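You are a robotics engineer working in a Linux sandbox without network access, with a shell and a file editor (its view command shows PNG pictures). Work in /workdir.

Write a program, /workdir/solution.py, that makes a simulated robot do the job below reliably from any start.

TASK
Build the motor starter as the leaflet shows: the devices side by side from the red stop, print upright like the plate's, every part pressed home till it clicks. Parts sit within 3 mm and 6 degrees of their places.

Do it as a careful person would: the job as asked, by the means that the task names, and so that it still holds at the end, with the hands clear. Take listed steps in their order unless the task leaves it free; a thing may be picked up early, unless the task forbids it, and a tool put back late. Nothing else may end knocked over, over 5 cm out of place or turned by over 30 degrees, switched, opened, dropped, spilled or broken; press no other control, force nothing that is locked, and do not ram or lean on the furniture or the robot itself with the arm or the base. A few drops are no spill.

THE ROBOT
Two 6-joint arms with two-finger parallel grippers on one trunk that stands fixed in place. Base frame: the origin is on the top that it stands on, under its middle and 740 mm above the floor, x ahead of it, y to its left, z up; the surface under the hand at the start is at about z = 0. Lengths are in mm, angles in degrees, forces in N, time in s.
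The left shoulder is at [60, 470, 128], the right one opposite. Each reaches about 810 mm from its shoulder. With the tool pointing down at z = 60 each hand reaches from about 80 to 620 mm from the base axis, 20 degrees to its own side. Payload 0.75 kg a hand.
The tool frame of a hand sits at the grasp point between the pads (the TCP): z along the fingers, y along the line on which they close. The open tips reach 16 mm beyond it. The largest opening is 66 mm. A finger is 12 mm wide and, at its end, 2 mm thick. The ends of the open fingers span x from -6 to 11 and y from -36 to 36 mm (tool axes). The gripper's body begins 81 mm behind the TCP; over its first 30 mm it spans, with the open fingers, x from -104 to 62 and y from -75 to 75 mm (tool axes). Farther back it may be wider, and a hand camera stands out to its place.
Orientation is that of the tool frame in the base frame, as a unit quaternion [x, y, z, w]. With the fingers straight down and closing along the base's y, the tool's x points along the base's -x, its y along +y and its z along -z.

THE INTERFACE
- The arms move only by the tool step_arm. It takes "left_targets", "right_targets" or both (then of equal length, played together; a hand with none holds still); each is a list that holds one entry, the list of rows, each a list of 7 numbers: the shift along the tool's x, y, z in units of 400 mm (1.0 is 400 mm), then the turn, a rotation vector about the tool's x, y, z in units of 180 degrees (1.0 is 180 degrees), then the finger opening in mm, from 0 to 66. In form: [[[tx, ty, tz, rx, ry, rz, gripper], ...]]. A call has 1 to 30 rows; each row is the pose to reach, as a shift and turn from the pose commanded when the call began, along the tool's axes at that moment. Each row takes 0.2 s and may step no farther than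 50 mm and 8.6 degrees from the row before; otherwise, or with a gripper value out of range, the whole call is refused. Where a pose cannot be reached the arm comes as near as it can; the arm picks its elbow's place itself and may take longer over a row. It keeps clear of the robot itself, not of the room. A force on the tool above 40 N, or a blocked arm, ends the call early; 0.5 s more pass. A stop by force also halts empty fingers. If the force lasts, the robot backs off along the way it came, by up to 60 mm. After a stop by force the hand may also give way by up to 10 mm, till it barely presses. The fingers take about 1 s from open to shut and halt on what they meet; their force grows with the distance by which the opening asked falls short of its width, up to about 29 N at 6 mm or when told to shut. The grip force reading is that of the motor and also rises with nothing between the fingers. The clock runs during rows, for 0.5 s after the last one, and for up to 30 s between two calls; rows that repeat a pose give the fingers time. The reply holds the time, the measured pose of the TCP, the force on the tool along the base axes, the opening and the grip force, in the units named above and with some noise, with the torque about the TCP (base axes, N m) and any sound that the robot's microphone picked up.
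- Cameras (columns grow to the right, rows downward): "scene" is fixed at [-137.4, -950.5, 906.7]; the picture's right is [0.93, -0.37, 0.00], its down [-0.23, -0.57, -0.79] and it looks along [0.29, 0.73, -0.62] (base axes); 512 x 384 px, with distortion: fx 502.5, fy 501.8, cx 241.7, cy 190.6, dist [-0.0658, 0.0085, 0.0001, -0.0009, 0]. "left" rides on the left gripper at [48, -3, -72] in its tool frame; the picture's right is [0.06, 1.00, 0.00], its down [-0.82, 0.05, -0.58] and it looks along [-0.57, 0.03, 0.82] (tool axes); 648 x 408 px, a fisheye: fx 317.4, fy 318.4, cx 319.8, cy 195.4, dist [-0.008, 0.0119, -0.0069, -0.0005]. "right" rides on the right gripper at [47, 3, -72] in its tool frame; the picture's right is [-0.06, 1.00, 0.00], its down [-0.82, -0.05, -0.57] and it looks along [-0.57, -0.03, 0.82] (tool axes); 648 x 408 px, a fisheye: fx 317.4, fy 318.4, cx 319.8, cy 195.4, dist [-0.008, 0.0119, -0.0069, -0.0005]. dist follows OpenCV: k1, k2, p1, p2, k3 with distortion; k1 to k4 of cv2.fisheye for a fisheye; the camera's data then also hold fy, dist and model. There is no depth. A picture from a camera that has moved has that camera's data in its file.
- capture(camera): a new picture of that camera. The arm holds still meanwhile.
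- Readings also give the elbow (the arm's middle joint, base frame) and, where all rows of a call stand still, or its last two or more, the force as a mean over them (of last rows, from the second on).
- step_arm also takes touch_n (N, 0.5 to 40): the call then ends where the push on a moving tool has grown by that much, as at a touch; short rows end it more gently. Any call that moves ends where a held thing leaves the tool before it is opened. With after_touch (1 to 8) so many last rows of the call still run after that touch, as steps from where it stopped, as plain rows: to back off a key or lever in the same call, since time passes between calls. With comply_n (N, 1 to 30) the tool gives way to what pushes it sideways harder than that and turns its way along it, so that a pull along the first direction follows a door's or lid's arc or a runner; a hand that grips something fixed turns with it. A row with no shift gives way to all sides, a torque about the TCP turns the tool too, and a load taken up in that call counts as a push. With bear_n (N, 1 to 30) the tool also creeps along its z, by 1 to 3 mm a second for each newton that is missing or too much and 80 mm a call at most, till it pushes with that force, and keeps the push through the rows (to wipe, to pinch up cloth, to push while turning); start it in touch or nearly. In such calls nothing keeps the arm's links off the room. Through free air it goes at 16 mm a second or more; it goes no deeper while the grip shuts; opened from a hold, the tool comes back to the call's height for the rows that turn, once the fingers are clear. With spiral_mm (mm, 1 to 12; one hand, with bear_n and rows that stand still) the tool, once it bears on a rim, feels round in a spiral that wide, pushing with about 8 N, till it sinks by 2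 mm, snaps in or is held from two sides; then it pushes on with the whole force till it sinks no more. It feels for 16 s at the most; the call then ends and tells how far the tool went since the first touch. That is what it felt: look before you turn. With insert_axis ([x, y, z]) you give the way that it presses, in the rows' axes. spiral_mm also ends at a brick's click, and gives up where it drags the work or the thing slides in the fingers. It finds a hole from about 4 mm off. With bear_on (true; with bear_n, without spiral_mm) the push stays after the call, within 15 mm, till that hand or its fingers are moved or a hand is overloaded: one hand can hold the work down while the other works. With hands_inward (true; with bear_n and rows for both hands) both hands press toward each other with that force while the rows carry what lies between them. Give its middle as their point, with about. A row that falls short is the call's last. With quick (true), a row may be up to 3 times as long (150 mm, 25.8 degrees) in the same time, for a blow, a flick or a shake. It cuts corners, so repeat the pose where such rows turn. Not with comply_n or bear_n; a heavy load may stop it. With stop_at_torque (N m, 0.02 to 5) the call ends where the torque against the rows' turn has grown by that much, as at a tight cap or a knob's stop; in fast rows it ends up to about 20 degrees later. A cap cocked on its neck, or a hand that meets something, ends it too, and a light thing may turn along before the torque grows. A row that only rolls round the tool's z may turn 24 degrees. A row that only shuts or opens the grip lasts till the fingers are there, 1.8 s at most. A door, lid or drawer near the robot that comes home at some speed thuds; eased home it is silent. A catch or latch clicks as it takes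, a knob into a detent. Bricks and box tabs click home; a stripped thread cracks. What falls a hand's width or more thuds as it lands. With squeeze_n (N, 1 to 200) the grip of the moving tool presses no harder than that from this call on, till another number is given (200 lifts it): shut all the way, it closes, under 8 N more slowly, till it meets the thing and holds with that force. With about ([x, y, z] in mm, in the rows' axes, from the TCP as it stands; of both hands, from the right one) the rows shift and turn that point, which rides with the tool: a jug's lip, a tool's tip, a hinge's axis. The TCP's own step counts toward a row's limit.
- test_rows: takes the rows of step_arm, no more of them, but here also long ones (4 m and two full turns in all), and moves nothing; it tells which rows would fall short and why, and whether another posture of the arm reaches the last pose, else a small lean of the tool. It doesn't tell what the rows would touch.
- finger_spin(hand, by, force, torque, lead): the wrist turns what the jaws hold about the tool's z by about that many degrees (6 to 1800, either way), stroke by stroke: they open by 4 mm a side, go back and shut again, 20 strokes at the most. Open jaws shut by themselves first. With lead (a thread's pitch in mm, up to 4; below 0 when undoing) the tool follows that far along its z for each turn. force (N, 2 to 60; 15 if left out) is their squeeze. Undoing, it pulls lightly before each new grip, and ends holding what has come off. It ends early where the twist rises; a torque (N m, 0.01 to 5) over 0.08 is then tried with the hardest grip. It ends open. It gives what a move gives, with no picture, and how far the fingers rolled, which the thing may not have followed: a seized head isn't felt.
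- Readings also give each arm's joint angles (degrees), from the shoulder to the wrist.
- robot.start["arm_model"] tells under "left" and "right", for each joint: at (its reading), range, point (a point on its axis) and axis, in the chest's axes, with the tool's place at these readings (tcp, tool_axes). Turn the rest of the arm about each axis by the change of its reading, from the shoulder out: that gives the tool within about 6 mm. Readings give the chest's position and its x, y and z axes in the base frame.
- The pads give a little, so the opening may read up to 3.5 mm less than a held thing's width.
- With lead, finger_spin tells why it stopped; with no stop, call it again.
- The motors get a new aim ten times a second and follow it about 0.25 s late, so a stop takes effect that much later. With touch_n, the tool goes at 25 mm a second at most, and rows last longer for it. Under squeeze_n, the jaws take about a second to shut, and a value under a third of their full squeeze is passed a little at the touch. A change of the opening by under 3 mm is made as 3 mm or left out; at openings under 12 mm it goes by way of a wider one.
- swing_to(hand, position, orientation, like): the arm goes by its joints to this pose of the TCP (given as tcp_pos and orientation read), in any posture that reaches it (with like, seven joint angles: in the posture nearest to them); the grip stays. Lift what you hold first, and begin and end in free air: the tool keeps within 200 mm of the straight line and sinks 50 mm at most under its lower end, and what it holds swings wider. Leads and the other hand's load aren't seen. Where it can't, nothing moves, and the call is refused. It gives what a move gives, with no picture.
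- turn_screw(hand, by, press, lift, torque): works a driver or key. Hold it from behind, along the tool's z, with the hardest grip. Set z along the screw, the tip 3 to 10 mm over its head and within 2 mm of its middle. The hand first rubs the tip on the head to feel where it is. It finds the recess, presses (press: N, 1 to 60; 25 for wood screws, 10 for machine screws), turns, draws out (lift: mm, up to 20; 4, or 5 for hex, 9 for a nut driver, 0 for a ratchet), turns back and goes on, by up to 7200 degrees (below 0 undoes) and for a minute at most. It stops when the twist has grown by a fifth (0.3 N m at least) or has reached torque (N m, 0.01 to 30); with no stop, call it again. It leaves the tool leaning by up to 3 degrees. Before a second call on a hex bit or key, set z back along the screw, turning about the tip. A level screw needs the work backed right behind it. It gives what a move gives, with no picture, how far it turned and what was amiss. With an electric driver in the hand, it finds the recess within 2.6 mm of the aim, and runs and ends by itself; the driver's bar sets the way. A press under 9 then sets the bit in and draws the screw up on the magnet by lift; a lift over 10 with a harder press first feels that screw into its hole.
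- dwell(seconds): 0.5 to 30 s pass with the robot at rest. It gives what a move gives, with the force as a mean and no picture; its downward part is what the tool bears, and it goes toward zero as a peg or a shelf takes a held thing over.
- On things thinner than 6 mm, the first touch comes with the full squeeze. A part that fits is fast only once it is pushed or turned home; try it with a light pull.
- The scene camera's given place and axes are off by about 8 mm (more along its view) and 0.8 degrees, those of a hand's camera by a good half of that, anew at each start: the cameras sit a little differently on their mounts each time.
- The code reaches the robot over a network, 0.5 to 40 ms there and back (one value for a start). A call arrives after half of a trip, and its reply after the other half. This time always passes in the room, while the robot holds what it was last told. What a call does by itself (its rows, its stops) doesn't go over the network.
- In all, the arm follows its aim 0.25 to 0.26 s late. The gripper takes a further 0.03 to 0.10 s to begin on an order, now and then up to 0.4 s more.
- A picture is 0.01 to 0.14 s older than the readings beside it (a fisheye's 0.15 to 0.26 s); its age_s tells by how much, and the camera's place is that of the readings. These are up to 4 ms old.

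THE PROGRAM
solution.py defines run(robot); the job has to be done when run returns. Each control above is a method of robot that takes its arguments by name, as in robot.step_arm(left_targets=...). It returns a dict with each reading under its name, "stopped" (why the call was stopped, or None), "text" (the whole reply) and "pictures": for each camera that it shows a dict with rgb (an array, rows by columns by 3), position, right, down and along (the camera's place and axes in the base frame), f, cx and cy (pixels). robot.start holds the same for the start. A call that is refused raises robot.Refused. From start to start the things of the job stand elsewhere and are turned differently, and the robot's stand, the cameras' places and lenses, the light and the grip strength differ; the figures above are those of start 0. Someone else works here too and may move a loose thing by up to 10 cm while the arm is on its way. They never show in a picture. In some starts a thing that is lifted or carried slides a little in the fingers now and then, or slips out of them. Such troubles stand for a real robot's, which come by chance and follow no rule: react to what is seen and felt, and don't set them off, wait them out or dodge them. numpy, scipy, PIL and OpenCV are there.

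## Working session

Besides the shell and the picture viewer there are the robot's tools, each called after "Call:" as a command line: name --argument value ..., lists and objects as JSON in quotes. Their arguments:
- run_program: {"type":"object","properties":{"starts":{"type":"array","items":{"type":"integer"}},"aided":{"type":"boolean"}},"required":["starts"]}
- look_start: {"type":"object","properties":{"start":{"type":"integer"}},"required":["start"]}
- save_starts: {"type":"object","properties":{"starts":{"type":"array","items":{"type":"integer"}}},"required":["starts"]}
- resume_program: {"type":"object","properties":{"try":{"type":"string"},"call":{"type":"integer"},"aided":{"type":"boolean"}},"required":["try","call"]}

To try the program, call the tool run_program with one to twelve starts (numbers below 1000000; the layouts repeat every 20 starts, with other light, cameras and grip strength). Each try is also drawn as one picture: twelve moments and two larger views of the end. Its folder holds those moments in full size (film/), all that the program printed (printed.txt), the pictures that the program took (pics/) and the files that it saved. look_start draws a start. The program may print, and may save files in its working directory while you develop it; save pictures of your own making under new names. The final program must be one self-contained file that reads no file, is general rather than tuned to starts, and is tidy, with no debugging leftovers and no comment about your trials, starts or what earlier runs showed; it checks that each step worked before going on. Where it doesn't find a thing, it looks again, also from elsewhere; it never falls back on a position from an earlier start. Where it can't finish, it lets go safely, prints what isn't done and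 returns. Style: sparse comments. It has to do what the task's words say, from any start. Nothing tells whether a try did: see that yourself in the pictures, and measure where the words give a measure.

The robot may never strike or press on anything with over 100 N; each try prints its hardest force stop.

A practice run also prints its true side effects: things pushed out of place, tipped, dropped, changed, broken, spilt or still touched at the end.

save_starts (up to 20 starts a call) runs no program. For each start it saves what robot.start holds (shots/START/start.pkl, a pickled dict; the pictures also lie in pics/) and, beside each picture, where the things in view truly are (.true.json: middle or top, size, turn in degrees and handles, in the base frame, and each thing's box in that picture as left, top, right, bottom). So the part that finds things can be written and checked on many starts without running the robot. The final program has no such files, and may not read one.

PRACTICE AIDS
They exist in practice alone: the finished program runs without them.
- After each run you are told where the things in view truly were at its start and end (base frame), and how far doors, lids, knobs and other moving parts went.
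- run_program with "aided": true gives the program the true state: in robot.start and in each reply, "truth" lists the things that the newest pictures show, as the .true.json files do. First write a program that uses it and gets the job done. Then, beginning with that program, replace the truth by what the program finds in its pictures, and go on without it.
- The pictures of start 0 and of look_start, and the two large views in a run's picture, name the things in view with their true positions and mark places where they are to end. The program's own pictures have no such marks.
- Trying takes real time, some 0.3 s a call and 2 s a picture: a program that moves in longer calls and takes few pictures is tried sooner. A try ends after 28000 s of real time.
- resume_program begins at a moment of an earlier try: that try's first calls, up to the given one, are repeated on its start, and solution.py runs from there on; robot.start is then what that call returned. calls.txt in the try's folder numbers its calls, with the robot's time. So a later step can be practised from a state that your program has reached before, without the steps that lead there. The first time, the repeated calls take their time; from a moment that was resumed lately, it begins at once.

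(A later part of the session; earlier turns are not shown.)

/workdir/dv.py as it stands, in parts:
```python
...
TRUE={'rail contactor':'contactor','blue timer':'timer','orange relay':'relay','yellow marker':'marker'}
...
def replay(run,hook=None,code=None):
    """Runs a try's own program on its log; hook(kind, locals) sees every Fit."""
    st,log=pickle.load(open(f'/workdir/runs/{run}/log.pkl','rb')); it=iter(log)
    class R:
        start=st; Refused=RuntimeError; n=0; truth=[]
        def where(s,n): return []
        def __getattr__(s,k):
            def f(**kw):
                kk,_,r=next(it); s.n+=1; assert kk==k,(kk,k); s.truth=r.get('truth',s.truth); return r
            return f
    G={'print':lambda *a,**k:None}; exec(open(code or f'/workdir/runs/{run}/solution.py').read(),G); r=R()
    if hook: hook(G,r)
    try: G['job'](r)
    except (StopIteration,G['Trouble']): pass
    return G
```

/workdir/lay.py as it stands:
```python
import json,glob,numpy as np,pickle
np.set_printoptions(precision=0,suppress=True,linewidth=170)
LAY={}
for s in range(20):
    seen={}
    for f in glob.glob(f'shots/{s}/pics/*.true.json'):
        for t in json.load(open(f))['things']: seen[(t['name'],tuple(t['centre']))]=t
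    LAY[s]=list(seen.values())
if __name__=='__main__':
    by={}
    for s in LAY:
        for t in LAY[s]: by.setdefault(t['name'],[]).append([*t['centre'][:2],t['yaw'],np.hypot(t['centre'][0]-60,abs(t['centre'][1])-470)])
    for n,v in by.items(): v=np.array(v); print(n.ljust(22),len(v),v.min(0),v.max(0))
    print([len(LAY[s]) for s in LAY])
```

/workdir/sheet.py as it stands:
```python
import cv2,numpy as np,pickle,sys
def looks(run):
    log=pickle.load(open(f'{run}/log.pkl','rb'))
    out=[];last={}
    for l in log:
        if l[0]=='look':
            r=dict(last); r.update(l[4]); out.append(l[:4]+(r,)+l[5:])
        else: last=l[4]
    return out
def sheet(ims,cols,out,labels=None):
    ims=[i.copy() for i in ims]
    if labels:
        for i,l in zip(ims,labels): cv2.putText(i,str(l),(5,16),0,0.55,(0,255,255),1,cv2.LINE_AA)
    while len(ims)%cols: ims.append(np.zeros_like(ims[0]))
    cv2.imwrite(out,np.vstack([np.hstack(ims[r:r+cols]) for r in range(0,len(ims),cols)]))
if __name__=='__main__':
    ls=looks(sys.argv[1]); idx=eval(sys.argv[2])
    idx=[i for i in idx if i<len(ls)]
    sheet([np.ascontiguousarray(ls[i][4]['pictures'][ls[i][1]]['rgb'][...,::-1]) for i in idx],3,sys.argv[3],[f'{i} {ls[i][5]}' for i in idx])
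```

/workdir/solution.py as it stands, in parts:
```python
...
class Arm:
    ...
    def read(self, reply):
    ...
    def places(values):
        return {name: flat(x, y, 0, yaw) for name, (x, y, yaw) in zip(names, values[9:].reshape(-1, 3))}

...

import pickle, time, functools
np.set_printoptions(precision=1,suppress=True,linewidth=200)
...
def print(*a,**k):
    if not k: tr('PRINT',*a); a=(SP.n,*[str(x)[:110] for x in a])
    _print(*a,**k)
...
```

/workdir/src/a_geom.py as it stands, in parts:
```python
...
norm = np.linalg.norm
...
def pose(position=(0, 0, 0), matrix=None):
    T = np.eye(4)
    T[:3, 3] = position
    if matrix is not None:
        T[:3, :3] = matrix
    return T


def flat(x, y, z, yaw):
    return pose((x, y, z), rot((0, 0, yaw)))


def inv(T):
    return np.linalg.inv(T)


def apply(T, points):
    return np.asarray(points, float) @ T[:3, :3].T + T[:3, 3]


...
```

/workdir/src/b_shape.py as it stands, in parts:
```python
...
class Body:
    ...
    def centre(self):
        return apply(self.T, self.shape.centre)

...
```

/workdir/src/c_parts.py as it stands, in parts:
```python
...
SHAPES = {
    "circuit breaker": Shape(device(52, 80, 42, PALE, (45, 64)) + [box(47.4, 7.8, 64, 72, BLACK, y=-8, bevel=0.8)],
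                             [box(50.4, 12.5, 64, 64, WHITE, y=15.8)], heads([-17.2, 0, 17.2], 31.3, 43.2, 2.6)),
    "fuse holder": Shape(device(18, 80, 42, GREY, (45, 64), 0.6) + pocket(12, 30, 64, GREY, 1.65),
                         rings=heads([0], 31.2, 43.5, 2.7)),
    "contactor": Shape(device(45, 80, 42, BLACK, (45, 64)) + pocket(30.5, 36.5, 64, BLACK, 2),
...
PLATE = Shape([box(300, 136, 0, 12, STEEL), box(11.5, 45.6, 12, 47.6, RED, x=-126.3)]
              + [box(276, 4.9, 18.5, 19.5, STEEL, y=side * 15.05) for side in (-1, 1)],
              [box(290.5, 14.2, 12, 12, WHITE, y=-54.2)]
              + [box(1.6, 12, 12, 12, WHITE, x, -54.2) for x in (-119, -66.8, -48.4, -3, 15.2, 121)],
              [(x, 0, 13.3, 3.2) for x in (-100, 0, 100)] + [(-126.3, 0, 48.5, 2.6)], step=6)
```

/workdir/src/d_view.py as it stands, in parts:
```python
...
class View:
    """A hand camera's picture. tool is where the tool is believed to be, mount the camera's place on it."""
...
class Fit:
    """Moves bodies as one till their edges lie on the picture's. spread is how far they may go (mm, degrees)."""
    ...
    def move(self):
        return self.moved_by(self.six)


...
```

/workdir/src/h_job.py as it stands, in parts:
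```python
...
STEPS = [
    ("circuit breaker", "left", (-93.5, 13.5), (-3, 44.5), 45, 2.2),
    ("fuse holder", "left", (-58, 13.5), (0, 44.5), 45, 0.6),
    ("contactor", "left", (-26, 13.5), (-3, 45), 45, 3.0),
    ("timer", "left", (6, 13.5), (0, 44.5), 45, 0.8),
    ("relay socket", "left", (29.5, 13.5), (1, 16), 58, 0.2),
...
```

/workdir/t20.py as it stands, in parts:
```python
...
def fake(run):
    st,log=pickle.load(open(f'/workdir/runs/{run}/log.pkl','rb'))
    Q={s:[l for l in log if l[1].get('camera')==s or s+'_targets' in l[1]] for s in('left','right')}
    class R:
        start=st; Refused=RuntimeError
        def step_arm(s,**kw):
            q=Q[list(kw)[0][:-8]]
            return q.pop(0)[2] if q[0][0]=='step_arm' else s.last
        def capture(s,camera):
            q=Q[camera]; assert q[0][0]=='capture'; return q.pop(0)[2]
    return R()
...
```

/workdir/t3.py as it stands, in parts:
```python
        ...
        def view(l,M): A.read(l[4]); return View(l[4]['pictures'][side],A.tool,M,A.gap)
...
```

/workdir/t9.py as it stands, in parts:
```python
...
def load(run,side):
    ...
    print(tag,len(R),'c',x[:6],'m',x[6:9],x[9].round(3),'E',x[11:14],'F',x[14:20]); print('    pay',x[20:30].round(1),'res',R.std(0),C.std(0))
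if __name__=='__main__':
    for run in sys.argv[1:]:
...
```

```bash
cd /workdir; awk '$1>=85 && $1<=215' runs/012_start3/trace.txt | cut -c1-190 | grep -v "bear -0.0" | head -90; echo; awk '$1>=236 && $1<=260' runs/012_start8/trace.txt | cut -c1-250
```

```text
85   obs [ 5.5 -0.9 93.   0.   0.1  0.3] held [-1.8 -0.1 -1.2  0.2  0.3 -0. ] 0.45 plate [-0.1 -0.2 -0.2  0.  -0.  -0.1] 0.75 ([269.0, -5.0, 140.0], -90.0, 1)
87   obs [ 4.2 -1.1 14.8 -0.3  0.3 -0.1] held [-1.8 -0.2 -1.  -0.1  0.4  0.1] 0.42 plate [ 1.   1.4  0.4  0.1 -0.4  0.2] 0.55 ([269.0, -3.0, 62.0], -90.0, 0)
89   obs [ 1.9 -0.1  5.3 -0.   0.4 -0.2] held [-1.8 -0.2 -0.8 -0.1  0.4  0.1] 0.42 plate [ 0.9 -0.2  0.1 -0.  -0.3  0.1] 0.51 ([270.0, -1.0, 52.0], -90.0, 0)
93    bear 6.0 [278.1   6.5  17.5] [-0.4  1.2 -1. ]
94   obs [ 2.1 -0.2  3.4 -0.1  1.3  0. ] held [-1.8 -0.2 -0.8 -0.   0.4  0. ] 0.42 plate [-2.1  0.1  0.4 -0.1 -0.3 -0. ] 0.42 ([270.0, 0.0, 51.0], -90.0, 1)
95    bear 12.0 [278.2   6.5  15.4] [ 1.  -1.9  9.1]
96    bear 18.0 [278.2   6.5  15.2] [-1.9  3.4 14.7]
97    >> snap None
97    bear 24.0 [277.9   7.5  14.1] [ 0.5 -1.9 23.1]
101  DONE contactor [ 1.2 -0.3  0.5 -0.5  1.2  0.1] 0.49 nominal y 1.0 ([270.0, 1.0, 47.0], -90.0, 0) t 203.6
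102 TAKE timer std
104  seen timer 0.71 [375.8 363.8  41.3] [  0.    0.  -87.6] ([372.0, 357.0, 42.0], -88.0, 0)
106  seen timer 0.79 [376.4 363.8  42. ] [  0.   -0.  -87.2] ([372.0, 357.0, 42.0], -88.0, 0)
112   obs [13.4  2.2 83.7  1.7 -5.9  0.1] held [-0.1 -0.2 -6.1 -0.1 -1.1  0.1] 0.63 plate [-0.5 -0.7 -0.9 -0.1  0.8 -0.1] 0.52 ([271.0, -40.0, 130.0], -90.0, 6)
114   obs [ 6.2  0.1 16.1  0.4 -0.4  0. ] held [-0.  -0.2 -6.  -0.1 -1.1  0.1] 0.63 plate [-0.2  0.7  2.8 -0.1  0.2  0. ] 0.44 ([270.0, -36.0, 65.0], -90.0, 0)
116   obs [ 2.   0.2  8.2  0.1  0.6 -0.1] held [-0.5 -0.1 -5.9 -0.1 -0.6  0.1] 0.64 plate [-1.1 -0.3 -2.5 -0.1 -0.   0.1] 0.46 ([270.0, -31.0, 54.0], -90.0, 1)
122    bear 6.0 [279.5 -25.   19.1] [ 3.1 -7.2  9.6]
123   obs [ 2.1  0.7  5.7  0.4  1.  -0.1] held [-0.7 -0.1 -6.  -0.1 -0.5  0.1] 0.64 plate [ 0.1  0.5 -0.4 -0.   0.   0. ] 0.45 ([271.0, -31.0, 52.0], -90.0, 1)
124    bear 12.0 [279.3 -25.   18.7] [ 1.6 -4.4 15. ]
125    >> snap None
125    bear 18.0 [278.9 -25.   13.8] [ 1.5 -4.2 17.7]
129  DONE timer [ 1.8  0.2  0.6  0.1  1.6 -0. ] 0.55 nominal y -31.0 ([270.0, -31.0, 47.0], -90.0, 1) t 251.8
130 TAKE relay socket std
132  seen relay socket 0.49 [380.6 302.2  27.5] [  0.    0.  -80.5] ([376.0, 295.0, 27.0], -81.0, 0)
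134  seen relay socket 0.40 [380.7 301.6  27.3] [  0.    0.  -80.3] ([376.0, 295.0, 27.0], -81.0, 0)
140   obs [13.7  2.1 87.4  2.9 -5.7 -0.3] held [-0.3 -0.1 -1.8  0.4  0.5 -0.3] 0.55 plate [-1.3 -0.1  1.3  0.   0.2  0. ] 0.50 ([272.0, -64.0, 120.0], -90.0, 7)
142   obs [ 7.6  0.6 14.8 -0.3 -1.   0.5] held [-0.3 -0.1 -1.8 -0.4  0.4  0.2] 0.47 plate [-1.6 -0.5 -1.  -0.3  0.6 -0.1] 0.54 ([271.0, -59.0, 46.0], -90.0, 1)
144   obs [ 2.7 -0.   7.  -0.7 -0.1  0.3] held [-0.3 -0.2 -1.8 -0.8  0.4  0.4] 0.49 plate [-1.1 -0.   0.7  0.2  0.  -0. ] 0.51 ([270.0, -54.0, 39.0], -90.0, 0)
150    bear 6.0 [277.1 -48.   20.2] [-1.8  2.6  1.8]
151   obs [ 3.2 -2.4  6.1 -0.   0.7 -0.1] held [-0.3 -0.3 -1.9 -1.   0.3  0.5] 0.48 plate [-0.1  0.4  0.  -0.1 -0.3  0.1] 0.49 ([268.0, -54.0, 38.0], -90.0, 1)
154   obs [ 3.3 -3.   6.6 -0.2  0.2 -0.4] held [-0.3 -0.3 -2.  -1.   0.2  0.5] 0.49 plate [-0.2 -0.2  0.1  0.  -0.   0. ] 0.48 ([267.0, -54.0, 39.0], -91.0, 0)
160    bear 6.0 [276.8 -47.7  25.2] [ 0.7 -5.5  2.7]
161   obs [ 3.4 -2.6 11.7  3.2  1.  -0.3] held [-0.1 -0.3 -1.8 -1.2  0.1  0.6] 0.48 plate [-0.3  0.1 -0.5 -0.1  0.1  0.1] 0.49 ([266.0, -54.0, 44.0], -91.0, 4)
164   obs [ 3.4 -4.2  9.7  0.2 -0.  -0.2] held [-0.1 -0.3 -1.9 -1.1  0.   0.7] 0.48 plate [-0.  -0.2  1.9  0.  -0.  -0.1] 0.49 ([266.0, -54.0, 43.0], -91.0, 1)
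170    bear 6.0 [277.  -47.4  24.1] [-3.1  2.   0.6]
171   obs [ 3.3 -2.  10.3  4.6  1.4 -0.8] held [ 0.1 -0.3 -1.9 -1.  -0.5  0.6] 0.48 plate [-0.1 -0.1 -1.7 -0.  -0.   0.1] 0.47 ([266.0, -54.0, 42.0], -91.0, 5)
172 PRINT relay socket: it doesn't click
175   obs [ 4.1  5.7 89.2  3.1 -4.8 -0.1] held [ 0.2 -0.2 -2.  -0.3 -0.7  0.2] 0.52 plate [ 1.4 -0.5 -0.1  0.  -0.  -0.1] 0.49 ([275.0, -54.0, 121.0], -90.0, 6)
177   obs [ 5.3  1.3 17.6  0.2 -0.1 -0.1] held [ 0.2 -0.1 -1.9 -0.4 -0.7  0.3] 0.48 plate [-1.5  0.4 -0.2 -0.1  0.1  0. ] 0.48 ([271.0, -55.0, 49.0], -90.0, 0)
179   obs [ 3.5  0.2 11.6  0.2 -0.5 -0.1] held [ 0.2 -0.1 -1.9 -0.2 -0.6  0.3] 0.46 plate [-0.1  0.2  0.3  0.1  0.1 -0.1] 0.49 ([270.0, -53.0, 43.0], -90.0, 1)
185    bear 6.0 [276.7 -47.4  19.8] [-0.9 -0.2  2.2]
186   obs [ 3.2 -2.6  6.1  0.7  0.5 -0.1] held [ 0.2 -0.1 -2.  -0.5 -0.8  0.4] 0.48 plate [ 0.1  0.2 -0.1  0.  -0.1  0.1] 0.49 ([267.0, -53.0, 38.0], -90.0, 1)
189   obs [ 3.3 -3.   6.5  0.   0.2 -0.1] held [ 0.3 -0.1 -2.  -0.5 -0.8  0.4] 0.49 plate [-0.2 -0.2  0.1 -0.1  0.1 -0. ] 0.53 ([267.0, -53.0, 38.0], -90.0, 0)
195    bear 6.0 [275.8 -46.7  21.7] [-0.9 -2.8  0.9]
196   obs [ 2.8 -3.4  7.7  3.2  0.7 -0.1] held [ 0.9 -0.2 -2.1 -0.8 -2.2  0.8] 0.49 plate [ 0.6  0.   0.1  0.1 -0.3  0.1] 0.44 ([265.0, -53.0, 40.0], -90.0, 4)
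199   obs [ 3.6 -5.  11.3  0.4  0.1 -0.6] held [ 0.9 -0.2 -2.  -0.9 -2.2  0.8] 0.49 plate [-0.7 -0.   0.5 -0.1  0.2 -0.1] 0.48 ([265.0, -53.0, 44.0], -91.0, 1)
205    bear 6.0 [279.2 -46.9  23.4] [-1.5 -3.5  2.1]
206   obs [ 2.3 -0.3  9.7  4.9  1.5 -0.5] held [ 1.2 -0.3 -2.1 -1.1 -2.9  1. ] 0.51 plate [ 1.1  0.4 -0.7  0.   0.   0.1] 0.44 ([268.0, -54.0, 42.0], -91.0, 6)
207 PRINT relay socket: it doesn't click
211   obs [ 8.8  8.8 81.2  4.7 -9.1  0.1] held [ 1.6 -0.2 -2.2 -0.5 -3.8  0.7] 0.53 plate [-0.9 -1.2 -0.3 -0.1  0.2 -0.1] 0.49 ([277.0, -56.0, 112.0], -91.0, 11)
213   obs [ 3.9 -0.3 16.2 -0.5  0.1  0.3] held [ 1.7 -0.2 -2.1 -1.  -3.8  1.1] 0.52 plate [-0.1  0.8  0.4  0.  -0.  -0.1] 0.47 ([270.0, -54.0, 48.0], -90.0, 0)
215   obs [ 3.5 -1.1 10.7  0.2  0.1 -0.1] held [ 1.7 -0.3 -2.1 -1.  -3.9  1. ] 0.52 plate [-0.   0.1  0.2 -0.1 -0.2  0.1] 0.49 ([269.0, -53.0, 43.0], -91.0, 1)

237    bear 6.0 [259.7 -94.9  15.5] [-0.7 -0.3  2.7]
238   obs [ 1.3  0.1  0.7 -1.5  0.3 -0.2] held [-0.4  0.9 -2.5  0.9 -0.6 -0.2] 0.56 plate [-0.1 -0.4  0.1  0.   0.  -0. ] 0.47 ([270.0, -87.0, 36.0], -90.0, 0)
239    bear 12.0 [259.5 -94.6  14.3] [-1.3 -3.2 13.2]
240    >> snap None
240    bear 18.0 [258.9 -94.8  13.3] [-1.8 -3.1 20.1]
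241    bear -0.0 [259.1 -94.9  13.4] [-1.5 -0.9  0.7]
244  DONE grey terminal [ 1.5 -0.1 -0.8  0.4  1.  -0.3] 0.52 nominal y -100.0 ([270.0, -100.0, 36.0], -90.0, 0) t 457.4
245    test right hand would fall short: row 6 (row 6: the arm would meet the robot's body; short by 40.0 mm and 0.0 degrees; no clear posture reaches the last po
246    test right hand would fall short: row 6 (row 6: the arm would meet the robot's body; short by 55.0 mm and 0.0 degrees; no clear posture reaches the last po
247    test right hand would fall short: row 5, 6 (row 5: joint 6 at its end (1 is at the shoulder); short by 13.0 mm and 56.0 degrees; no clear posture reaches t
248    test right hand would fall short: row 6 (row 6: the arm would meet the robot's body; short by 23.0 mm and 0.0 degrees; no clear posture reaches the last po
249    test right hand would fall short: row 6 (row 6: the arm would meet the robot's body; short by 29.0 mm and 0.0 degrees; no clear posture reaches the last po
249 PRINT blue terminal: no grip is in reach
250 FIND blue terminal [ 185.6 -410.6   31.5]
252  match 100 0.71 (array([ 184.9, -409.5,   31.9]), array([ 0.4, -0.1, 80.4])) ([193.0, -412.0, 31.0], -101.0, 0)
254  match 0 0.70 (array([ 185.1, -409.5,   32.2]), array([ 0.4, -0.3, 80.3])) ([193.0, -412.0, 31.0], -101.0, 0)
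254  seen blue terminal 0.70 [ 185.1 -409.5   32.2] [  0.    0.  -99.7] ([193.0, -412.0, 31.0], -101.0, 0)
255    test right hand would fall short: row 6 (row 6: the arm would meet the robot's body; short by 47.0 mm and 0.0 degrees; no clear posture reaches the last po
256    test right hand would fall short: row 6 (row 6: the arm would meet the robot's body; short by 62.0 mm and 0.0 degrees; no clear posture reaches the last po
257    test right hand would fall short: row 6 (row 6: the arm would meet the robot's body; short by 60.0 mm and 0.0 degrees; no clear posture reaches the last po
258    test right hand would fall short: row 6 (row 6: the arm would meet the robot's body; short by 30.0 mm and 0.0 degrees; no clear posture reaches the last po
259    test right hand would fall short: row 6 (row 6: the arm would meet the robot's body; short by 31.0 mm and 0.0 degrees; no clear posture reaches the last po
259 PRINT blue terminal: no grip is in reach
259 FIND blue terminal [ 185.1 -409.5   32.2]
```

```bash
cd /workdir; grep -h DONE runs/012_start{3,4,6}/trace.txt | cut -c1-160
```

```text
52  DONE circuit breaker [ 0.2  0.2  1.4  0.2  0.1 -0.3] 0.61 nominal y 68.5 ([270.0, 69.0, 49.0], -90.0, 0) t 125.3
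74  DONE fuse holder [ 0.1 -0.2  1.3 -0.5  2.6 -0. ] 0.44 nominal y 33.0 ([270.0, 32.0, 49.0], -90.0, 3) t 161.1
101  DONE contactor [ 1.2 -0.3  0.5 -0.5  1.2  0.1] 0.49 nominal y 1.0 ([270.0, 1.0, 47.0], -90.0, 0) t 203.6
129  DONE timer [ 1.8  0.2  0.6  0.1  1.6 -0. ] 0.55 nominal y -31.0 ([270.0, -31.0, 47.0], -90.0, 1) t 251.8
313  DONE relay socket [ 2.2 -0.1  0.2  0.6  1.  -0.6] 0.27 nominal y -54.5 ([270.0, -53.0, 32.0], -91.0, 1) t 559.6
362  DONE grey terminal [2.4 0.  0.2 0.2 1.2 0.1] 0.53 nominal y -75.0 ([270.0, -73.0, 36.0], -90.0, 0) t 667.6
389  DONE grey terminal [ 2.1  0.1 -0.9  0.4  1.4 -0.2] 0.49 nominal y -87.5 ([270.0, -73.0, 36.0], -90.0, 0) t 726.4
438  DONE grey terminal [ 2.4 -0.  -1.1  0.3  1.2  0.1] 0.50 nominal y -100.0 ([270.0, -85.0, 36.0], -90.0, 0) t 811.3
499  DONE blue terminal [ 2.8 -0.  -0.1  0.2  0.3 -0. ] 0.57 nominal y -112.5 ([270.0, -110.0, 36.0], -90.0, 0) t 909.3
529  DONE earth terminal [ 2.3 -0.  -0.7  0.2  0.8 -0.1] 0.56 nominal y -125.0 ([270.0, -123.0, 36.0], -90.0, 0) t 973.7
558  DONE end stop [ 1.8 -0.1 -1.3  0.4  1.2 -0.1] 0.55 nominal y -138.5 ([270.0, -136.0, 32.0], -90.0, 0) t 1029.2
584  DONE fuse carrier [-0.4 -0.4  0.  -0.1 -0.7  0. ] 0.74 nominal y 30.04591991510732 ([270.0, 35.0, 89.0], -90.0, 0) t 1073.5
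611  DONE auxiliary block [ 0.8 -0.1  1.   0.3 -0.1  0.6] 0.74 nominal y -1.594284025003006 ([270.0, 3.0, 90.0], -90.0, 0) t 1124.3
637  DONE relay [ 0.5  0.1  2.  -0.9 -0.3 -0.3] 0.83 nominal y -57.3181797698677 ([270.0, -52.0, 63.0], -91.0, 0) t 1169.6
662  DONE marker [ 0.1 -0.   0.7 -0.6 -1.  -0. ] 0.81 nominal y -140.98372451388724 ([270.0, -136.0, 57.0], -90.0, 0) t 1216.8
51  DONE circuit breaker [ 0.5  0.3  1.7  0.1  0.2 -0.1] 0.60 nominal y 68.5 ([270.0, 68.0, 49.0], -90.0, 0) t 124.4
78  DONE fuse holder [-0.  -0.1  1.  -0.2  2.2  0. ] 0.43 nominal y 33.0 ([270.0, 32.0, 48.0], -90.0, 3) t 168.8
105  DONE contactor [ 0.4  0.1  0.3 -0.   1.4 -0.1] 0.48 nominal y 1.0 ([270.0, 1.0, 47.0], -90.0, 0) t 212.0
152  DONE timer [ 0.8  0.2  0.3  0.1  0.7 -0.1] 0.57 nominal y -31.0 ([270.0, -31.0, 47.0], -90.0, 0) t 291.8
179  DONE relay socket [ 0.7 -0.2  0.2 -0.3  0.8  0.3] 0.27 nominal y -54.5 ([270.0, -54.0, 32.0], -90.0, 0) t 338.2
206  DONE grey terminal [ 1.2  0.2  0.3  0.3  0.9 -0.5] 0.52 nominal y -75.0 ([270.0, -75.0, 36.0], -91.0, 0) t 385.6
233  DONE grey terminal [ 0.8 -0.1 -1.  -0.2  1.  -0.1] 0.50 nominal y -87.5 ([270.0, -87.0, 36.0], -91.0, 0) t 429.8
261  DONE grey terminal [ 0.9  0.1 -1.2  0.2  0.8 -0.2] 0.48 nominal y -100.0 ([270.0, -100.0, 36.0], -90.0, 0) t 475.6
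290  DONE blue terminal [ 1.3  0.1 -0.1  0.   0.1 -0.3] 0.58 nominal y -112.5 ([270.0, -112.0, 36.0], -90.0, 0) t 525.2
315  DONE earth terminal [ 0.6 -0.2 -0.6 -0.3  0.8 -0.1] 0.58 nominal y -125.0 ([270.0, -125.0, 36.0], -90.0, 0) t 563.9
343  DONE end stop [ 0.7 -0.3 -0.9 -0.4  0.9  0.1] 0.49 nominal y -138.5 ([270.0, -138.0, 32.0], -90.0, 0) t 609.4
370  DONE fuse carrier [-0.2 -0.2 -0.1 -0.  -0.4 -0.6] 0.78 nominal y 30.54725330164701 ([270.0, 33.0, 89.0], -91.0, 0) t 657.2
394  DONE auxiliary block [-0.3 -0.1  0.6 -0.1 -0.   0.3] 0.73 nominal y -0.9572558634393076 ([270.0, 1.0, 90.0], -90.0, 0) t 699.1
421  DONE relay [ 0.  -0.2  1.1 -0.4  0.3  0.1] 0.87 nominal y -55.642867290015516 ([270.0, -54.0, 63.0], -89.0, 0) t 747.9
448  DONE marker [-0.2 -0.1  0.3  0.1 -0.5 -0.5] 0.78 nominal y -139.68301564162735 ([270.0, -138.0, 57.0], -91.0, 0) t 795.2
60  DONE circuit breaker [0.4 0.2 1.5 0.2 0.1 0. ] 0.58 nominal y 68.5 ([270.0, 69.0, 49.0], -90.0, 0) t 138.9
88  DONE fuse holder [-0.1  0.1  1.1 -0.   3.   0.1] 0.43 nominal y 33.0 ([270.0, 31.0, 48.0], -90.0, 3) t 184.6
114  DONE contactor [ 0.3  0.1  1.1 -0.1  0.4  0.1] 0.46 nominal y 1.0 ([270.0, 1.0, 47.0], -90.0, 0) t 228.9
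140  DONE timer [ 0.3  0.5  1.4  0.1  2.6 -0. ] 0.55 nominal y -31.0 ([270.0, -32.0, 47.0], -90.0, 3) t 279.8
165  DONE relay socket [ 2.1  0.   0.6 -0.2  0.9 -0.1] 0.27 nominal y -54.5 ([270.0, -56.0, 32.0], -90.0, 0) t 321.7
194  DONE grey terminal [ 1.   0.4  0.6  0.5  0.5 -0.2] 0.57 nominal y -75.0 ([270.0, -75.0, 36.0], -90.0, 0) t 372.9
222  DONE grey terminal [ 0.8 -0.1 -0.2 -0.   0.8 -0.2] 0.54 nominal y -87.5 ([270.0, -87.0, 36.0], -90.0, 0) t 418.6
251  DONE grey terminal [ 1.1  0.1 -0.1  0.2  0.7 -0.1] 0.58 nominal y -100.0 ([270.0, -100.0, 36.0], -90.0, 0) t 466.8
279  DONE blue terminal [ 1.3  0.1  0.8  0.2 -0.2 -0.1] 0.56 nominal y -112.5 ([270.0, -112.0, 36.0], -90.0, 0) t 513.6
306  DONE earth terminal [ 0.9  0.   0.4 -0.   0.2 -0.1] 0.58 nominal y -125.0 ([270.0, -125.0, 36.0], -90.0, 0) t 555.8
332  DONE end stop [ 0.7  0.2 -0.3  0.7  0.5 -0.4] 0.51 nominal y -138.5 ([270.0, -138.0, 32.0], -90.0, 0) t 596.8
360  DONE fuse carrier [-2.  -0.   0.5 -0.4 -2.2 -0. ] 0.80 nominal y 29.781419729592827 ([270.0, 33.0, 89.0], -90.0, 0) t 645.0
382  DONE auxiliary block [ 0.9 -0.   1.  -0.1 -0.8  0.4] 0.73 nominal y 0.3482182304753607 ([270.0, 1.0, 90.0], -90.0, 0) t 683.0
409  DONE relay [ 0.6 -0.1  2.1  0.  -2.3  0.2] 0.80 nominal y -57.09447506985122 ([270.0, -55.0, 63.0], -90.0, 0) t 731.4
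433  DONE marker [ 0.1  0.1  0.7 -0.8 -0.7 -0.2] 0.80 nominal y -139.42521849387037 ([270.0, -138.0, 57.0], -91.0, 0) t 771.9
```

```bash
cd /workdir; nproc; free -g | head -2; cat > rp.py <<'E'
import sys,pickle,types,numpy as np
def replay(run,hook=None,code=None):
    st,log=pickle.load(open(f'/workdir/runs/{run}/log.pkl','rb')); it=iter(log)
    class Ref(Exception): pass
    class R:
        start=st; Refused=Ref; n=0; truth=[]
        def __getattr__(s,k):
            def f(**kw):
                kk,_,r=next(it); s.n+=1; assert kk==k,(kk,k,s.n)
                if k=='capture': s.truth=r.get('truth',[])
                return r
            return f
    src=open(code or f'/workdir/runs/{run}/solution.py').read().split('import pickle, time, functools')[0]
    G={'print':lambda *a,**k:None}; exec(src,G); r=R()
    if hook: hook(G,r)
    try: G['run'](r)
    except (StopIteration,RuntimeError) as e: print('end',repr(e))
    return G
def dump(run):
    rec=[]
    def hook(G,r):
        J=G['Job']; sp=J.see_plate
        def see(self,part,view,hiding):
            h=part.hand
            rec.append(dict(n=r.n,i=self.parts.index(part),name=part.name,side=h.side,pic=view.lens,tool=view.tool,mount=view.mount,gap=view.gap,angles=h.angles,errors=h.errors,
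                held=h.load.T.copy() if h.load else None,plate=h.places['plate'].copy(),truth=r.truth,seat=part.seat.copy(),sits=[p.sits.copy() for p in self.parts],force=h.force))
            sp(self,part,view,hiding); rec[-1]['after']=h.places['plate'].copy()
        J.see_plate=see
    replay(run,hook); pickle.dump(rec,open(f'/workdir/tmp/obs_{run}.pkl','wb')); print(run,len(rec))
if __name__=='__main__': dump(sys.argv[1])
E
for s in 3 4 6 8; do OMP_NUM_THREADS=1 python3 rp.py 012_start$s & done; wait
```

```text
2
               total        used        free      shared  buff/cache   available
Mem:               3           0           3           0           0           3
012_start4 75
012_start6 73
012_start8 40
012_start3 114
```

```bash
cd /workdir; cat > t22.py <<'E'
from dv import *
import glob
SEATS=[pose((s[2][0],0,s[2][1])) for s in STEPS]
def load(run):
    rec=pickle.load(open(f'tmp/obs_{run}.pkl','rb'))
    for r in rec: r['view']=View(r['pic'],r['tool'],r['mount'],r['gap'])
    return rec
def truth_of(r):
    c=apply(r['tool']@r['held'],SHAPES[r['name']].centre)
    t=[t for t in r['truth'] if TRUE.get(t['name'],t['name'])==r['name']]
    if not t: return None
    t=min(t,key=lambda t:norm(np.subtract(t['centre'],c)))
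    p=[t for t in r['truth'] if 'plate' in t['name']]
    P=flat(*p[0]['centre'][:2],0,p[0]['yaw']) if p else flat(270,-25,0,-90)
    return apply(inv(P),t['centre'])
def evaluate(rec,est,show=False):
    P={}; out=[]
    for r in rec:
        P.setdefault(r['side'],r['plate']); 
        P[r['side']],sup=est(r,P[r['side']])
        if r['held'] is None: continue
        t=truth_of(r)
        if t is None: continue
        c=apply(inv(P[r['side']])@r['tool']@r['held'],SHAPES[r['name']].centre)
        h=c[2]-SHAPES[r['name']].centre[2]-SEATS[r['i']][2,3]
        out.append((r['i'],h,*(c-t),sup))
        if show: print(r['n'],r['name'],np.array(out[-1][1:]))
    return np.array(out)
def table(o):
    o=o[o[:,1]<22]
    return ' '.join('%4.1f'%o[o[:,0]==i,2].mean() if (o[:,0]==i).any() else '   .' for i in range(15))+' | rms %.2f %.2f max %.1f'%(np.sqrt((o[:,2]**2).mean()),np.sqrt((o[:,3]**2).mean()),np.abs(o[:,2]).max())
def make(spread=(4,4,3,.5,.5,.7),nominal=True,parts=True,level=False,reaches=(10,5,3)):
    def est(r,P):
        seats=SEATS if nominal else r['sits']
        bodies=[Body(PLATE,P)]+[Body(SHAPES[STEPS[k][0]],P@seats[k]) for k in range(r['i'])]
        hid=[Body(SHAPES[r['name']],P@SEATS[r['i']] if r['held'] is None else r['tool']@r['held'])]
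        f=Fit(r['view'],bodies if parts else bodies[:1],hid+([] if parts else bodies[1:]),P@SEATS[r['i']],spread,reaches)
        return f.move@P,f.support
    return est
if __name__=='__main__':
    R={s:load(f'012_start{s}') for s in (3,4,6,8)}
    for name,est in (('as run',lambda r,P:(r['after'],0)),('nominal',make()),('plate only',make(parts=False)),('nominal loose rot',make((4,4,3,1.5,1.5,1.5))),('nominal tight',make((2,2,1,.3,.3,.5)))):
        print(name)
        for s,rec in R.items(): print(' ',s,table(evaluate(rec,est)))
E
time python3 t22.py
```

```text
as run
  3  0.4 -0.6  0.8  2.0  3.7  2.0  2.3  2.7  2.9  1.2  1.6  3.6  3.7  4.4  2.4 | rms 3.04 0.35 max 4.8
  4  0.2 -0.1 -0.4  1.0  1.3  1.1  1.2  1.5  1.1  0.6  1.2  2.2  2.6  2.8  1.0 | rms 1.38 0.38 max 3.5
  6  0.8 -0.5 -0.4 -0.3  0.6  0.1  1.5  1.2  1.2  0.4  0.6  1.5  1.6  1.4  0.7 | rms 1.05 0.40 max 2.1
  8  0.7 -1.3  0.0  1.4  1.9  1.5  1.9  1.6    .    .    .    .    .    .    . | rms 1.52 0.28 max 3.0
nominal
  3  0.4 -1.0 -1.0  0.1  0.5 -0.6 -0.5 -0.5 -0.6 -0.4 -0.4  0.3  0.2  1.0  0.1 | rms 1.42 0.36 max 7.4
  4  0.2 -1.1 -2.1 -0.7  0.1  0.1 -0.2 -0.3 -0.7 -0.1 -0.1 -0.9  0.5  1.0 -0.4 | rms 0.90 0.37 max 3.6
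  6  0.8 -1.1 -1.4 -0.4 -0.9 -2.3 -0.5 -0.5 -0.6 -0.3 -0.3  0.3  0.3 -0.2 -0.3 | rms 0.99 0.39 max 2.7
  8  0.7 -1.4 -1.4  0.1 -0.2  0.0  0.1 -0.5    .    .    .    .    .    .    . | rms 0.97 0.29 max 2.1
plate only
  3  0.4  0.2  0.0  0.4  2.1  1.3  0.3 -0.1 -0.7 -0.5 -0.6  1.1  1.6  2.0  0.1 | rms 2.42 0.35 max 7.7
  4  0.2  0.5 -0.6  0.0 -1.7 -0.5  0.8 -0.3 -0.6 -0.0 -0.2 -1.4  0.9  1.6 -0.2 | rms 1.16 0.34 max 6.0
  6  0.8  0.4 -0.1  0.6 -1.1  0.7  1.6 -0.3 -0.3 -0.3 -0.3  0.7  1.0  0.4 -0.3 | rms 0.85 0.43 max 2.6
  8  0.7  0.2  0.2  0.6  0.2 -0.1 -0.2 -0.5    .    .    .    .    .    .    . | rms 0.72 0.29 max 1.5
nominal loose rot
  3  0.3 -1.3 -1.0  0.1  0.5 -0.6 -0.5 -0.5 -0.6 -0.4 -0.4  0.3  0.2  1.0  0.1 | rms 1.44 0.36 max 7.5
  4  0.2 -1.3 -2.1 -0.7  0.1  0.0 -0.2 -0.3 -0.7 -0.1 -0.1 -0.8  0.5  1.1 -0.4 | rms 0.93 0.37 max 3.6
  6  0.8 -1.4 -1.4 -0.4 -0.9 -2.3 -0.5 -0.5 -0.6 -0.3 -0.3  0.3 -0.1 -0.2 -0.3 | rms 1.01 0.38 max 2.7
  8  0.8 -1.7 -1.5  0.1 -0.3  0.0  0.1 -0.5    .    .    .    .    .    .    . | rms 1.03 0.29 max 2.4
nominal tight
  3  0.4 -0.7 -1.0  0.1  0.5 -0.6 -0.5 -0.5 -0.6 -0.4 -0.4  0.3  0.2  1.0  0.1 | rms 1.39 0.36 max 7.1
  4  0.1 -0.4 -2.1 -0.7  0.1  0.1 -0.2 -0.3 -0.7 -0.1 -0.1 -0.9  0.5  1.0 -0.4 | rms 0.86 0.37 max 3.6
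  6  0.8 -0.6 -1.3 -0.4 -0.9 -2.2 -0.4 -0.5 -0.6 -0.3 -0.3  0.3  0.1 -0.2 -0.3 | rms 0.96 0.39 max 2.7
  8  0.6 -1.2 -1.4  0.1 -0.2 -0.0  0.1 -0.5    .    .    .    .    .    .    . | rms 0.91 0.28 max 2.0
real	0m38.829s
user	0m36.656s
sys	0m2.286s
```

```bash
cd /workdir; cat > t23.py <<'E'
from t22 import *
for s in (3,4,6):
    rec=load(f'012_start{s}'); o=evaluate(rec,make())
    print(s)
    for i in range(15):
        q=o[o[:,0]==i][:9]; print('  ',i,' '.join('%3d:%4.1f/%4.1f'%(a[1],a[2],a[4]) for a in q))
E
time python3 t23.py
```

```text
3
   0  84: 1.4/ 1.3  12:-0.0/ 1.5   7: 0.4/ 1.5   2: 0.7/ 0.8
   1  87: 0.0/ 0.9  12:-0.9/-0.3   8:-1.1/-0.6
   2  92:-1.9/ 0.1  14:-1.4/ 0.1   5:-1.2/ 0.9   3:-0.4/-0.5
   3  83:-0.8/-1.1  15:-0.4/-3.9   7: 0.1/-0.7   5: 0.7/-1.2
   4  87:-0.3/-1.0  14:-0.0/ 0.2   6: 0.5/-0.6   5: 1.0/-0.5   6: 1.0/-1.0  11: 1.2/-1.0   9: 1.0/-1.9  10: 1.5/-0.3  88: 0.3/-0.6
   5  81:-0.3/-0.8  14:-1.4/-0.7  11:-1.1/-0.5   0:-0.8/-1.2   8:-0.4/-0.7   0:-0.2/-1.2   8:-0.7/-1.3   3: 0.3/-0.6
   6  84:-0.9/ 0.0  14:-1.2/-0.5  11:-0.2/-1.3   0:-0.2/-0.7
   7  83:-0.7/-0.4  12:-0.4/-1.1  10:-0.9/-0.1   0:-0.5/-1.3   9:-0.8/-1.0   0: 0.0/-0.8   6:-1.1/-0.7   4:-0.1/-0.6
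   8  86:-0.9/-0.4  14:-0.4/-1.5  10:-0.7/-0.8   0:-0.5/-0.6   8:-0.6/-1.0   2:-0.7/-0.7
   9  85:-0.9/-0.0  16:-0.8/-0.2  14: 0.2/-0.1   1:-0.7/-0.9
   10  83: 0.1/-0.2  16:-0.7/-1.3  13:-0.2/-1.1   1:-0.2/-1.2
   11  23:-1.2/ 0.0   7: 0.1/-0.7   1: 0.5/-0.4
   12  39: 0.0/-0.8  11:-0.3/ 0.2   2: 0.7/-0.2
   13  71:-0.4/ 0.6  10: 0.9/ 0.7   2: 1.0/ 1.1
   14  68:-0.5/ 0.1  10: 0.5/-0.1   0:-0.2/-0.6
4
   0  84: 0.7/ 2.1  13:-0.3/ 1.4   8: 0.6/ 0.9   2: 0.2/ 1.0
   1  89:-1.2/ 0.8  12:-1.1/-0.9   8:-1.2/-0.5   4:-0.9/-0.7
   2  90:-2.4/ 1.1  14:-3.6/ 0.2   6:-2.4/ 0.2   4:-0.2/ 0.8
   3  89:-1.7/ 1.6  14:-0.5/-1.1   8:-0.9/-0.2   7:-0.5/-1.1   8:-1.0/-0.6   7:-0.7/-0.9  12:-1.0/-0.6   6:-0.4/-0.5
   4  88:-0.4/-0.4  17:-0.0/-1.7   7: 0.1/-0.8   5: 0.2/-1.1
   5  85:-0.6/ 0.2  14: 0.5/ 0.0  10:-0.4/-0.3   0: 0.1/-1.4
   6  86:-0.9/-0.3  13:-0.1/-0.6  11: 0.1/-1.0   0:-0.5/-0.9
   7  85:-0.9/-0.5  14:-0.5/-0.6  10:-0.2/-0.7   0:-0.2/-0.4
   8  86:-0.5/-0.2  14:-1.0/-0.3  10:-0.6/-0.5   2:-0.6/-1.0
   9  86:-1.4/-0.4  15:-0.1/-0.7  11:-0.1/-1.0   1:-0.1/-1.0
   10  85: 0.3/ 0.0  14: 0.4/-0.6  10:-0.5/-0.6   0:-0.3/-0.9
   11  25: 0.5/-0.1  10:-1.6/-0.6   3:-0.1/-0.1
   12  37:-0.5/-0.8  10: 0.2/ 0.3   2: 0.8/ 0.6
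   13  71: 0.3/-0.0  10: 1.7/-0.4   1: 0.4/-0.4
   14  68:-0.6/ 0.5  10:-0.3/-0.1   0:-0.4/-0.8
6
   0  86: 1.5/ 2.0  15: 0.8/ 1.7  10: 0.0/ 1.4   2: 1.1/ 0.8   8: 0.9/ 1.1   2: 1.0/ 1.2
   1  87:-0.3/ 0.3  14: 0.1/-1.5  11:-1.6/-0.5   3:-1.8/-0.8
   2  89:-2.1/ 1.2  13:-2.7/ 0.0   7:-0.8/ 0.5   1:-0.5/ 0.1
   3  88:-0.8/-0.9  12:-0.8/-1.3   7:-0.5/-1.3   5: 0.2/-0.9
   4  90: 0.1/-0.4  15:-0.5/-1.0   7:-1.4/-0.5   4:-0.9/-0.8
   5  86:-1.1/-0.4  13:-2.2/-1.0   9:-2.7/-1.3   0:-1.9/-0.4
   6  86:-0.9/ 0.3  14:-0.4/-0.6   9:-1.0/-0.0   1:-0.1/-0.3
   7  86:-2.0/ 0.8  13:-0.7/-0.5   9:-0.3/-0.5   2:-0.6/-0.3
   8  87:-1.9/ 0.9  12:-0.8/-0.5   9:-0.4/-1.1   0:-0.6/-1.3
   9  86:-0.9/ 0.8  15:-0.7/-0.1  10:-0.1/ 0.1   1:-0.1/-0.7
   10  86:-1.0/ 0.2  14: 0.0/-1.2  10:-0.4/-1.2   0:-0.4/-0.9
   11  25: 0.0/-0.6  11: 0.3/-0.7   3: 0.3/-0.3
   12  36:-0.1/-0.5  11: 0.2/ 0.2   1: 0.3/-0.0
   13  69: 0.1/-0.1  10:-0.5/-0.1   1: 0.1/-0.4
   14  70:-1.5/ 0.6   9:-0.0/-0.5   0:-0.5/-0.9
real	0m12.194s
user	0m11.247s
sys	0m1.082s
```

```bash
cd /workdir; awk '$1>=58 && $1<=152' runs/012_start4/trace.txt | cut -c1-170 | grep -v "seen" | head -62; awk '$1>=70 && $1<=88' runs/012_start6/trace.txt | cut -c1-170
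```

```text
61   obs [ 7.8  2.  89.3  0.4  0.1  0.1] held [ 1.2  0.2 -1.7  0.1 -0.3  0.2] 0.58 plate [ 0.5 -0.   0.2  0.1 -0.  -0.1] 0.69 ([272.0, 24.0, 136.0], -90.0, 0)
63   obs [ 3.8  1.3 13.3  0.  -0.2  0.1] held [ 1.2  0.2 -1.9  0.1 -0.4  0.2] 0.52 plate [-0.2 -0.4  0.6 -0.1  0.4  0. ] 0.56 ([271.0, 29.0, 61.0], -90.0, 0)
65   obs [ 3.   1.5  9.8  0.3 -0.1 -0.1] held [ 1.2  0.2 -1.9  0.2 -0.3  0.2] 0.52 plate [ 0.   0.4 -0.2  0.  -0.1  0.1] 0.56 ([271.0, 30.0, 57.0], -90.0, 0)
71    bear 6.0 [265.5  28.4  19.3] [-0.8  1.9  4.5]
72   obs [-0.  -0.3  5.6 -0.2  2.2  0. ] held [-0.3  0.3 -1.8  0.3  1.3  0.2] 0.50 plate [ 0.1 -0.1  0.  -0.  -0.1  0. ] 0.54 ([270.0, 32.0, 53.0], -90.0, 2)
73    bear 12.0 [265.7  28.4  19.2] [-1.4  3.  11.3]
74    >> snap None
74    bear 18.0 [265.7  28.4  14.3] [ 1.3 -3.  15. ]
75    bear -0.0 [265.7  28.5  14.4] [-1.4  3.  -4.2]
78  DONE fuse holder [-0.  -0.1  1.  -0.2  2.2  0. ] 0.43 nominal y 33.0 ([270.0, 32.0, 48.0], -90.0, 3) t 168.8
79 TAKE contactor std
89   obs [ 7.8  1.7 91.2 -0.   0.2  0.2] held [-0.2 -0.  -2.  -0.1  0.3  0.2] 0.49 plate [-1.6 -0.8 -0.2  0.  -0.  -0.1] 0.65 ([271.0, -7.0, 137.0], -90.0, 0)
91   obs [ 4.2  0.1 14.8 -0.1 -0.1 -0.1] held [-0.3 -0.2 -2.3 -0.5  0.2  0.3] 0.47 plate [ 3.  -0.   0.7 -0.1 -0.5  0.2] 0.56 ([270.0, -5.0, 62.0], -90.0, 1)
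93   obs [ 2.3  0.4  6.9  0.3  0.2 -0.1] held [-0.3 -0.1 -2.1 -0.4  0.2  0.3] 0.47 plate [-1.6  0.3 -0.1 -0.1  0.2  0.1] 0.53 ([270.0, -2.0, 54.0], -90.0, 1)
97    bear 6.0 [265.2  -1.7  18.5] [-1.7  3.  -1.4]
98   obs [ 0.3 -0.4  4.4  0.2  1.6  0.1] held [-0.3 -0.1 -1.8 -0.2  0.3  0.2] 0.47 plate [-0.9 -0.2  0.3  0.1 -0.7 -0.1] 0.44 ([269.0, 1.0, 51.0], -90.0, 1)
99    bear 12.0 [265.3  -1.6  15.6] [-1.4  4.1  4.8]
100    bear 18.0 [265.4  -1.6  15.2] [-0.1 -0.2 14.9]
101    >> snap None
101    bear 24.0 [265.8  -1.5  14.2] [ 2.3 -4.3 22.2]
102    bear -0.0 [265.8  -1.5  14.2] [ 3.  -6.  -2.2]
105  DONE contactor [ 0.4  0.1  0.3 -0.   1.4 -0.1] 0.48 nominal y 1.0 ([270.0, 1.0, 47.0], -90.0, 0) t 212.0
106 TAKE timer std
116   obs [13.6  2.8 89.8  2.1 -5.1 -0.2] held [-0.  -0.2 -1.5 -0.3  0.1 -0. ] 0.63 plate [ 0.3 -1.2 -3.7 -0.2  1.2 -0. ] 0.54 ([271.0, -43.0, 133.0], -90.0, 5)
118   obs [ 5.8 -0.4 14.7  0.   0.1 -0. ] held [ 0.1 -0.2 -1.4 -0.3  0.  -0.1] 0.61 plate [-0.3  0.7  2.6  0.1 -0.4  0.1] 0.43 ([270.0, -36.0, 61.0], -90.0, 0)
120   obs [ 2.9  0.1  8.6 -0.   0.3 -0.1] held [ 0.  -0.2 -1.4 -0.2  0.1 -0.1] 0.63 plate [-0.2 -0.  -0.7  0.  -0.2 -0. ] 0.43 ([270.0, -33.0, 54.0], -90.0, 0)
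126    bear 6.0 [265.1 -35.   21.8] [ 1.4 -3.7  3.5]
127   obs [ 1.2 -0.   7.6  0.6  2.   0.1] held [-1.2 -0.2 -1.4 -0.2  1.5 -0.1] 0.62 plate [-0.1 -0.3  0.9 -0.   0.1  0.1] 0.44 ([269.0, -32.0, 54.0], -90.0, 2)
128    bear -0.0 [264.5 -34.6  22.7] [-0.6  1.5 -3.3]
130   obs [ 0.9 -1.7  9.3  0.1 -0.1  0.1] held [-1.  -0.1 -1.5 -0.2  1.2 -0. ] 0.62 plate [ 0.1 -0.   0.  -0.1  0.  -0. ] 0.45 ([268.0, -31.0, 55.0], -90.0, 0)
135    bear 6.0 [266.  -33.9  22.2] [-1.5  2.8  0.7]
136   obs [ 1.   0.7  7.9  0.8  0.  -0.2] held [-0.9 -0.1 -1.4 -0.2  1.2 -0. ] 0.63 plate [ 0.4  0.2  0.1 -0.  -0.1  0.1] 0.42 ([270.0, -31.0, 54.0], -90.0, 1)
137    bear -0.0 [266.  -34.2  22.3] [ 2.9 -7.4 -0.3]
139   obs [ 0.5  1.  13.1  0.3  0.   0.2] held [-0.9 -0.1 -1.4 -0.2  1.1 -0. ] 0.62 plate [ 0.7  1.2 -0.5  0.3 -0.  -0.1] 0.44 ([272.0, -31.0, 59.0], -90.0, 1)
145    bear 6.0 [266.8 -34.3  20.5] [-0.8  1.2  3.6]
146   obs [ 1.4  1.5  6.4  0.2  0.3 -0.1] held [-1.1 -0.1 -1.4 -0.2  1.3 -0. ] 0.64 plate [-1.  -1.1  0.2 -0.2  0.1  0.1] 0.43 ([271.0, -31.0, 52.0], -90.0, 0)
147    bear 12.0 [265.9 -34.1  19.9] [-1.7  2.3 11.3]
148    >> snap None
148    bear 18.0 [265.3 -34.   14.7] [ 2.7 -6.9 16. ]
149    bear -0.0 [265.3 -34.   14.7] [-1.2  2.7 -3.4]
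152  DONE timer [ 0.8  0.2  0.3  0.1  0.7 -0.1] 0.57 nominal y -31.0 ([270.0, -31.0, 47.0], -90.0, 0) t 291.8
71   obs [10.   0.2 87.9  0.3 -0.7 -0.1] held [-0.5  0.1 -1.3  0.2 -0.4  0.3] 0.56 plate [-0.1 -0.5 -0.   0.   0.  -0.2] 0.68 ([270.0, 23.0, 135.0], -90.0, 1)
73   obs [ 1.9  1.7 14.8  0.2 -0.7  0.1] held [-0.5  0.  -1.4  0.2 -0.5  0.1] 0.53 plate [-0.6 -0.6  1.1 -0.2  0.6  0.1] 0.54 ([271.0, 32.0, 63.0], -90.0, 0)
75   obs [ 0.8 -2.6 11.7 -0.1 -0.1  0.1] held [-0.5  0.2 -1.3  0.3 -0.5  0.2] 0.52 plate [ 1.1  0.2 -0.5  0.2  0.2 -0.1] 0.56 ([267.0, 31.0, 59.0], -90.0, 1)
81    bear 6.0 [268.4  31.7  18.3] [-2.5  5.6  7.6]
82   obs [-0.5  0.2  4.3  0.2  2.9 -0.1] held [-2.2  0.1 -1.2  0.3  1.5  0.1] 0.53 plate [ 0.   0.1 -0.1 -0.1 -0.3  0.1] 0.54 ([270.0, 31.0, 52.0], -90.0, 3)
83    bear 12.0 [268.6  31.6  17.2] [-0.8  1.6 12.7]
84    >> snap None
84    bear 18.0 [268.5  31.6  14.2] [ 0.6 -2.3 18.8]
85    bear -0.0 [268.5  31.7  14.3] [-1.1  2.5  1.1]
88  DONE fuse holder [-0.1  0.1  1.1 -0.   3.   0.1] 0.43 nominal y 33.0 ([270.0, 31.0, 48.0], -90.0, 3) t 184.6
```

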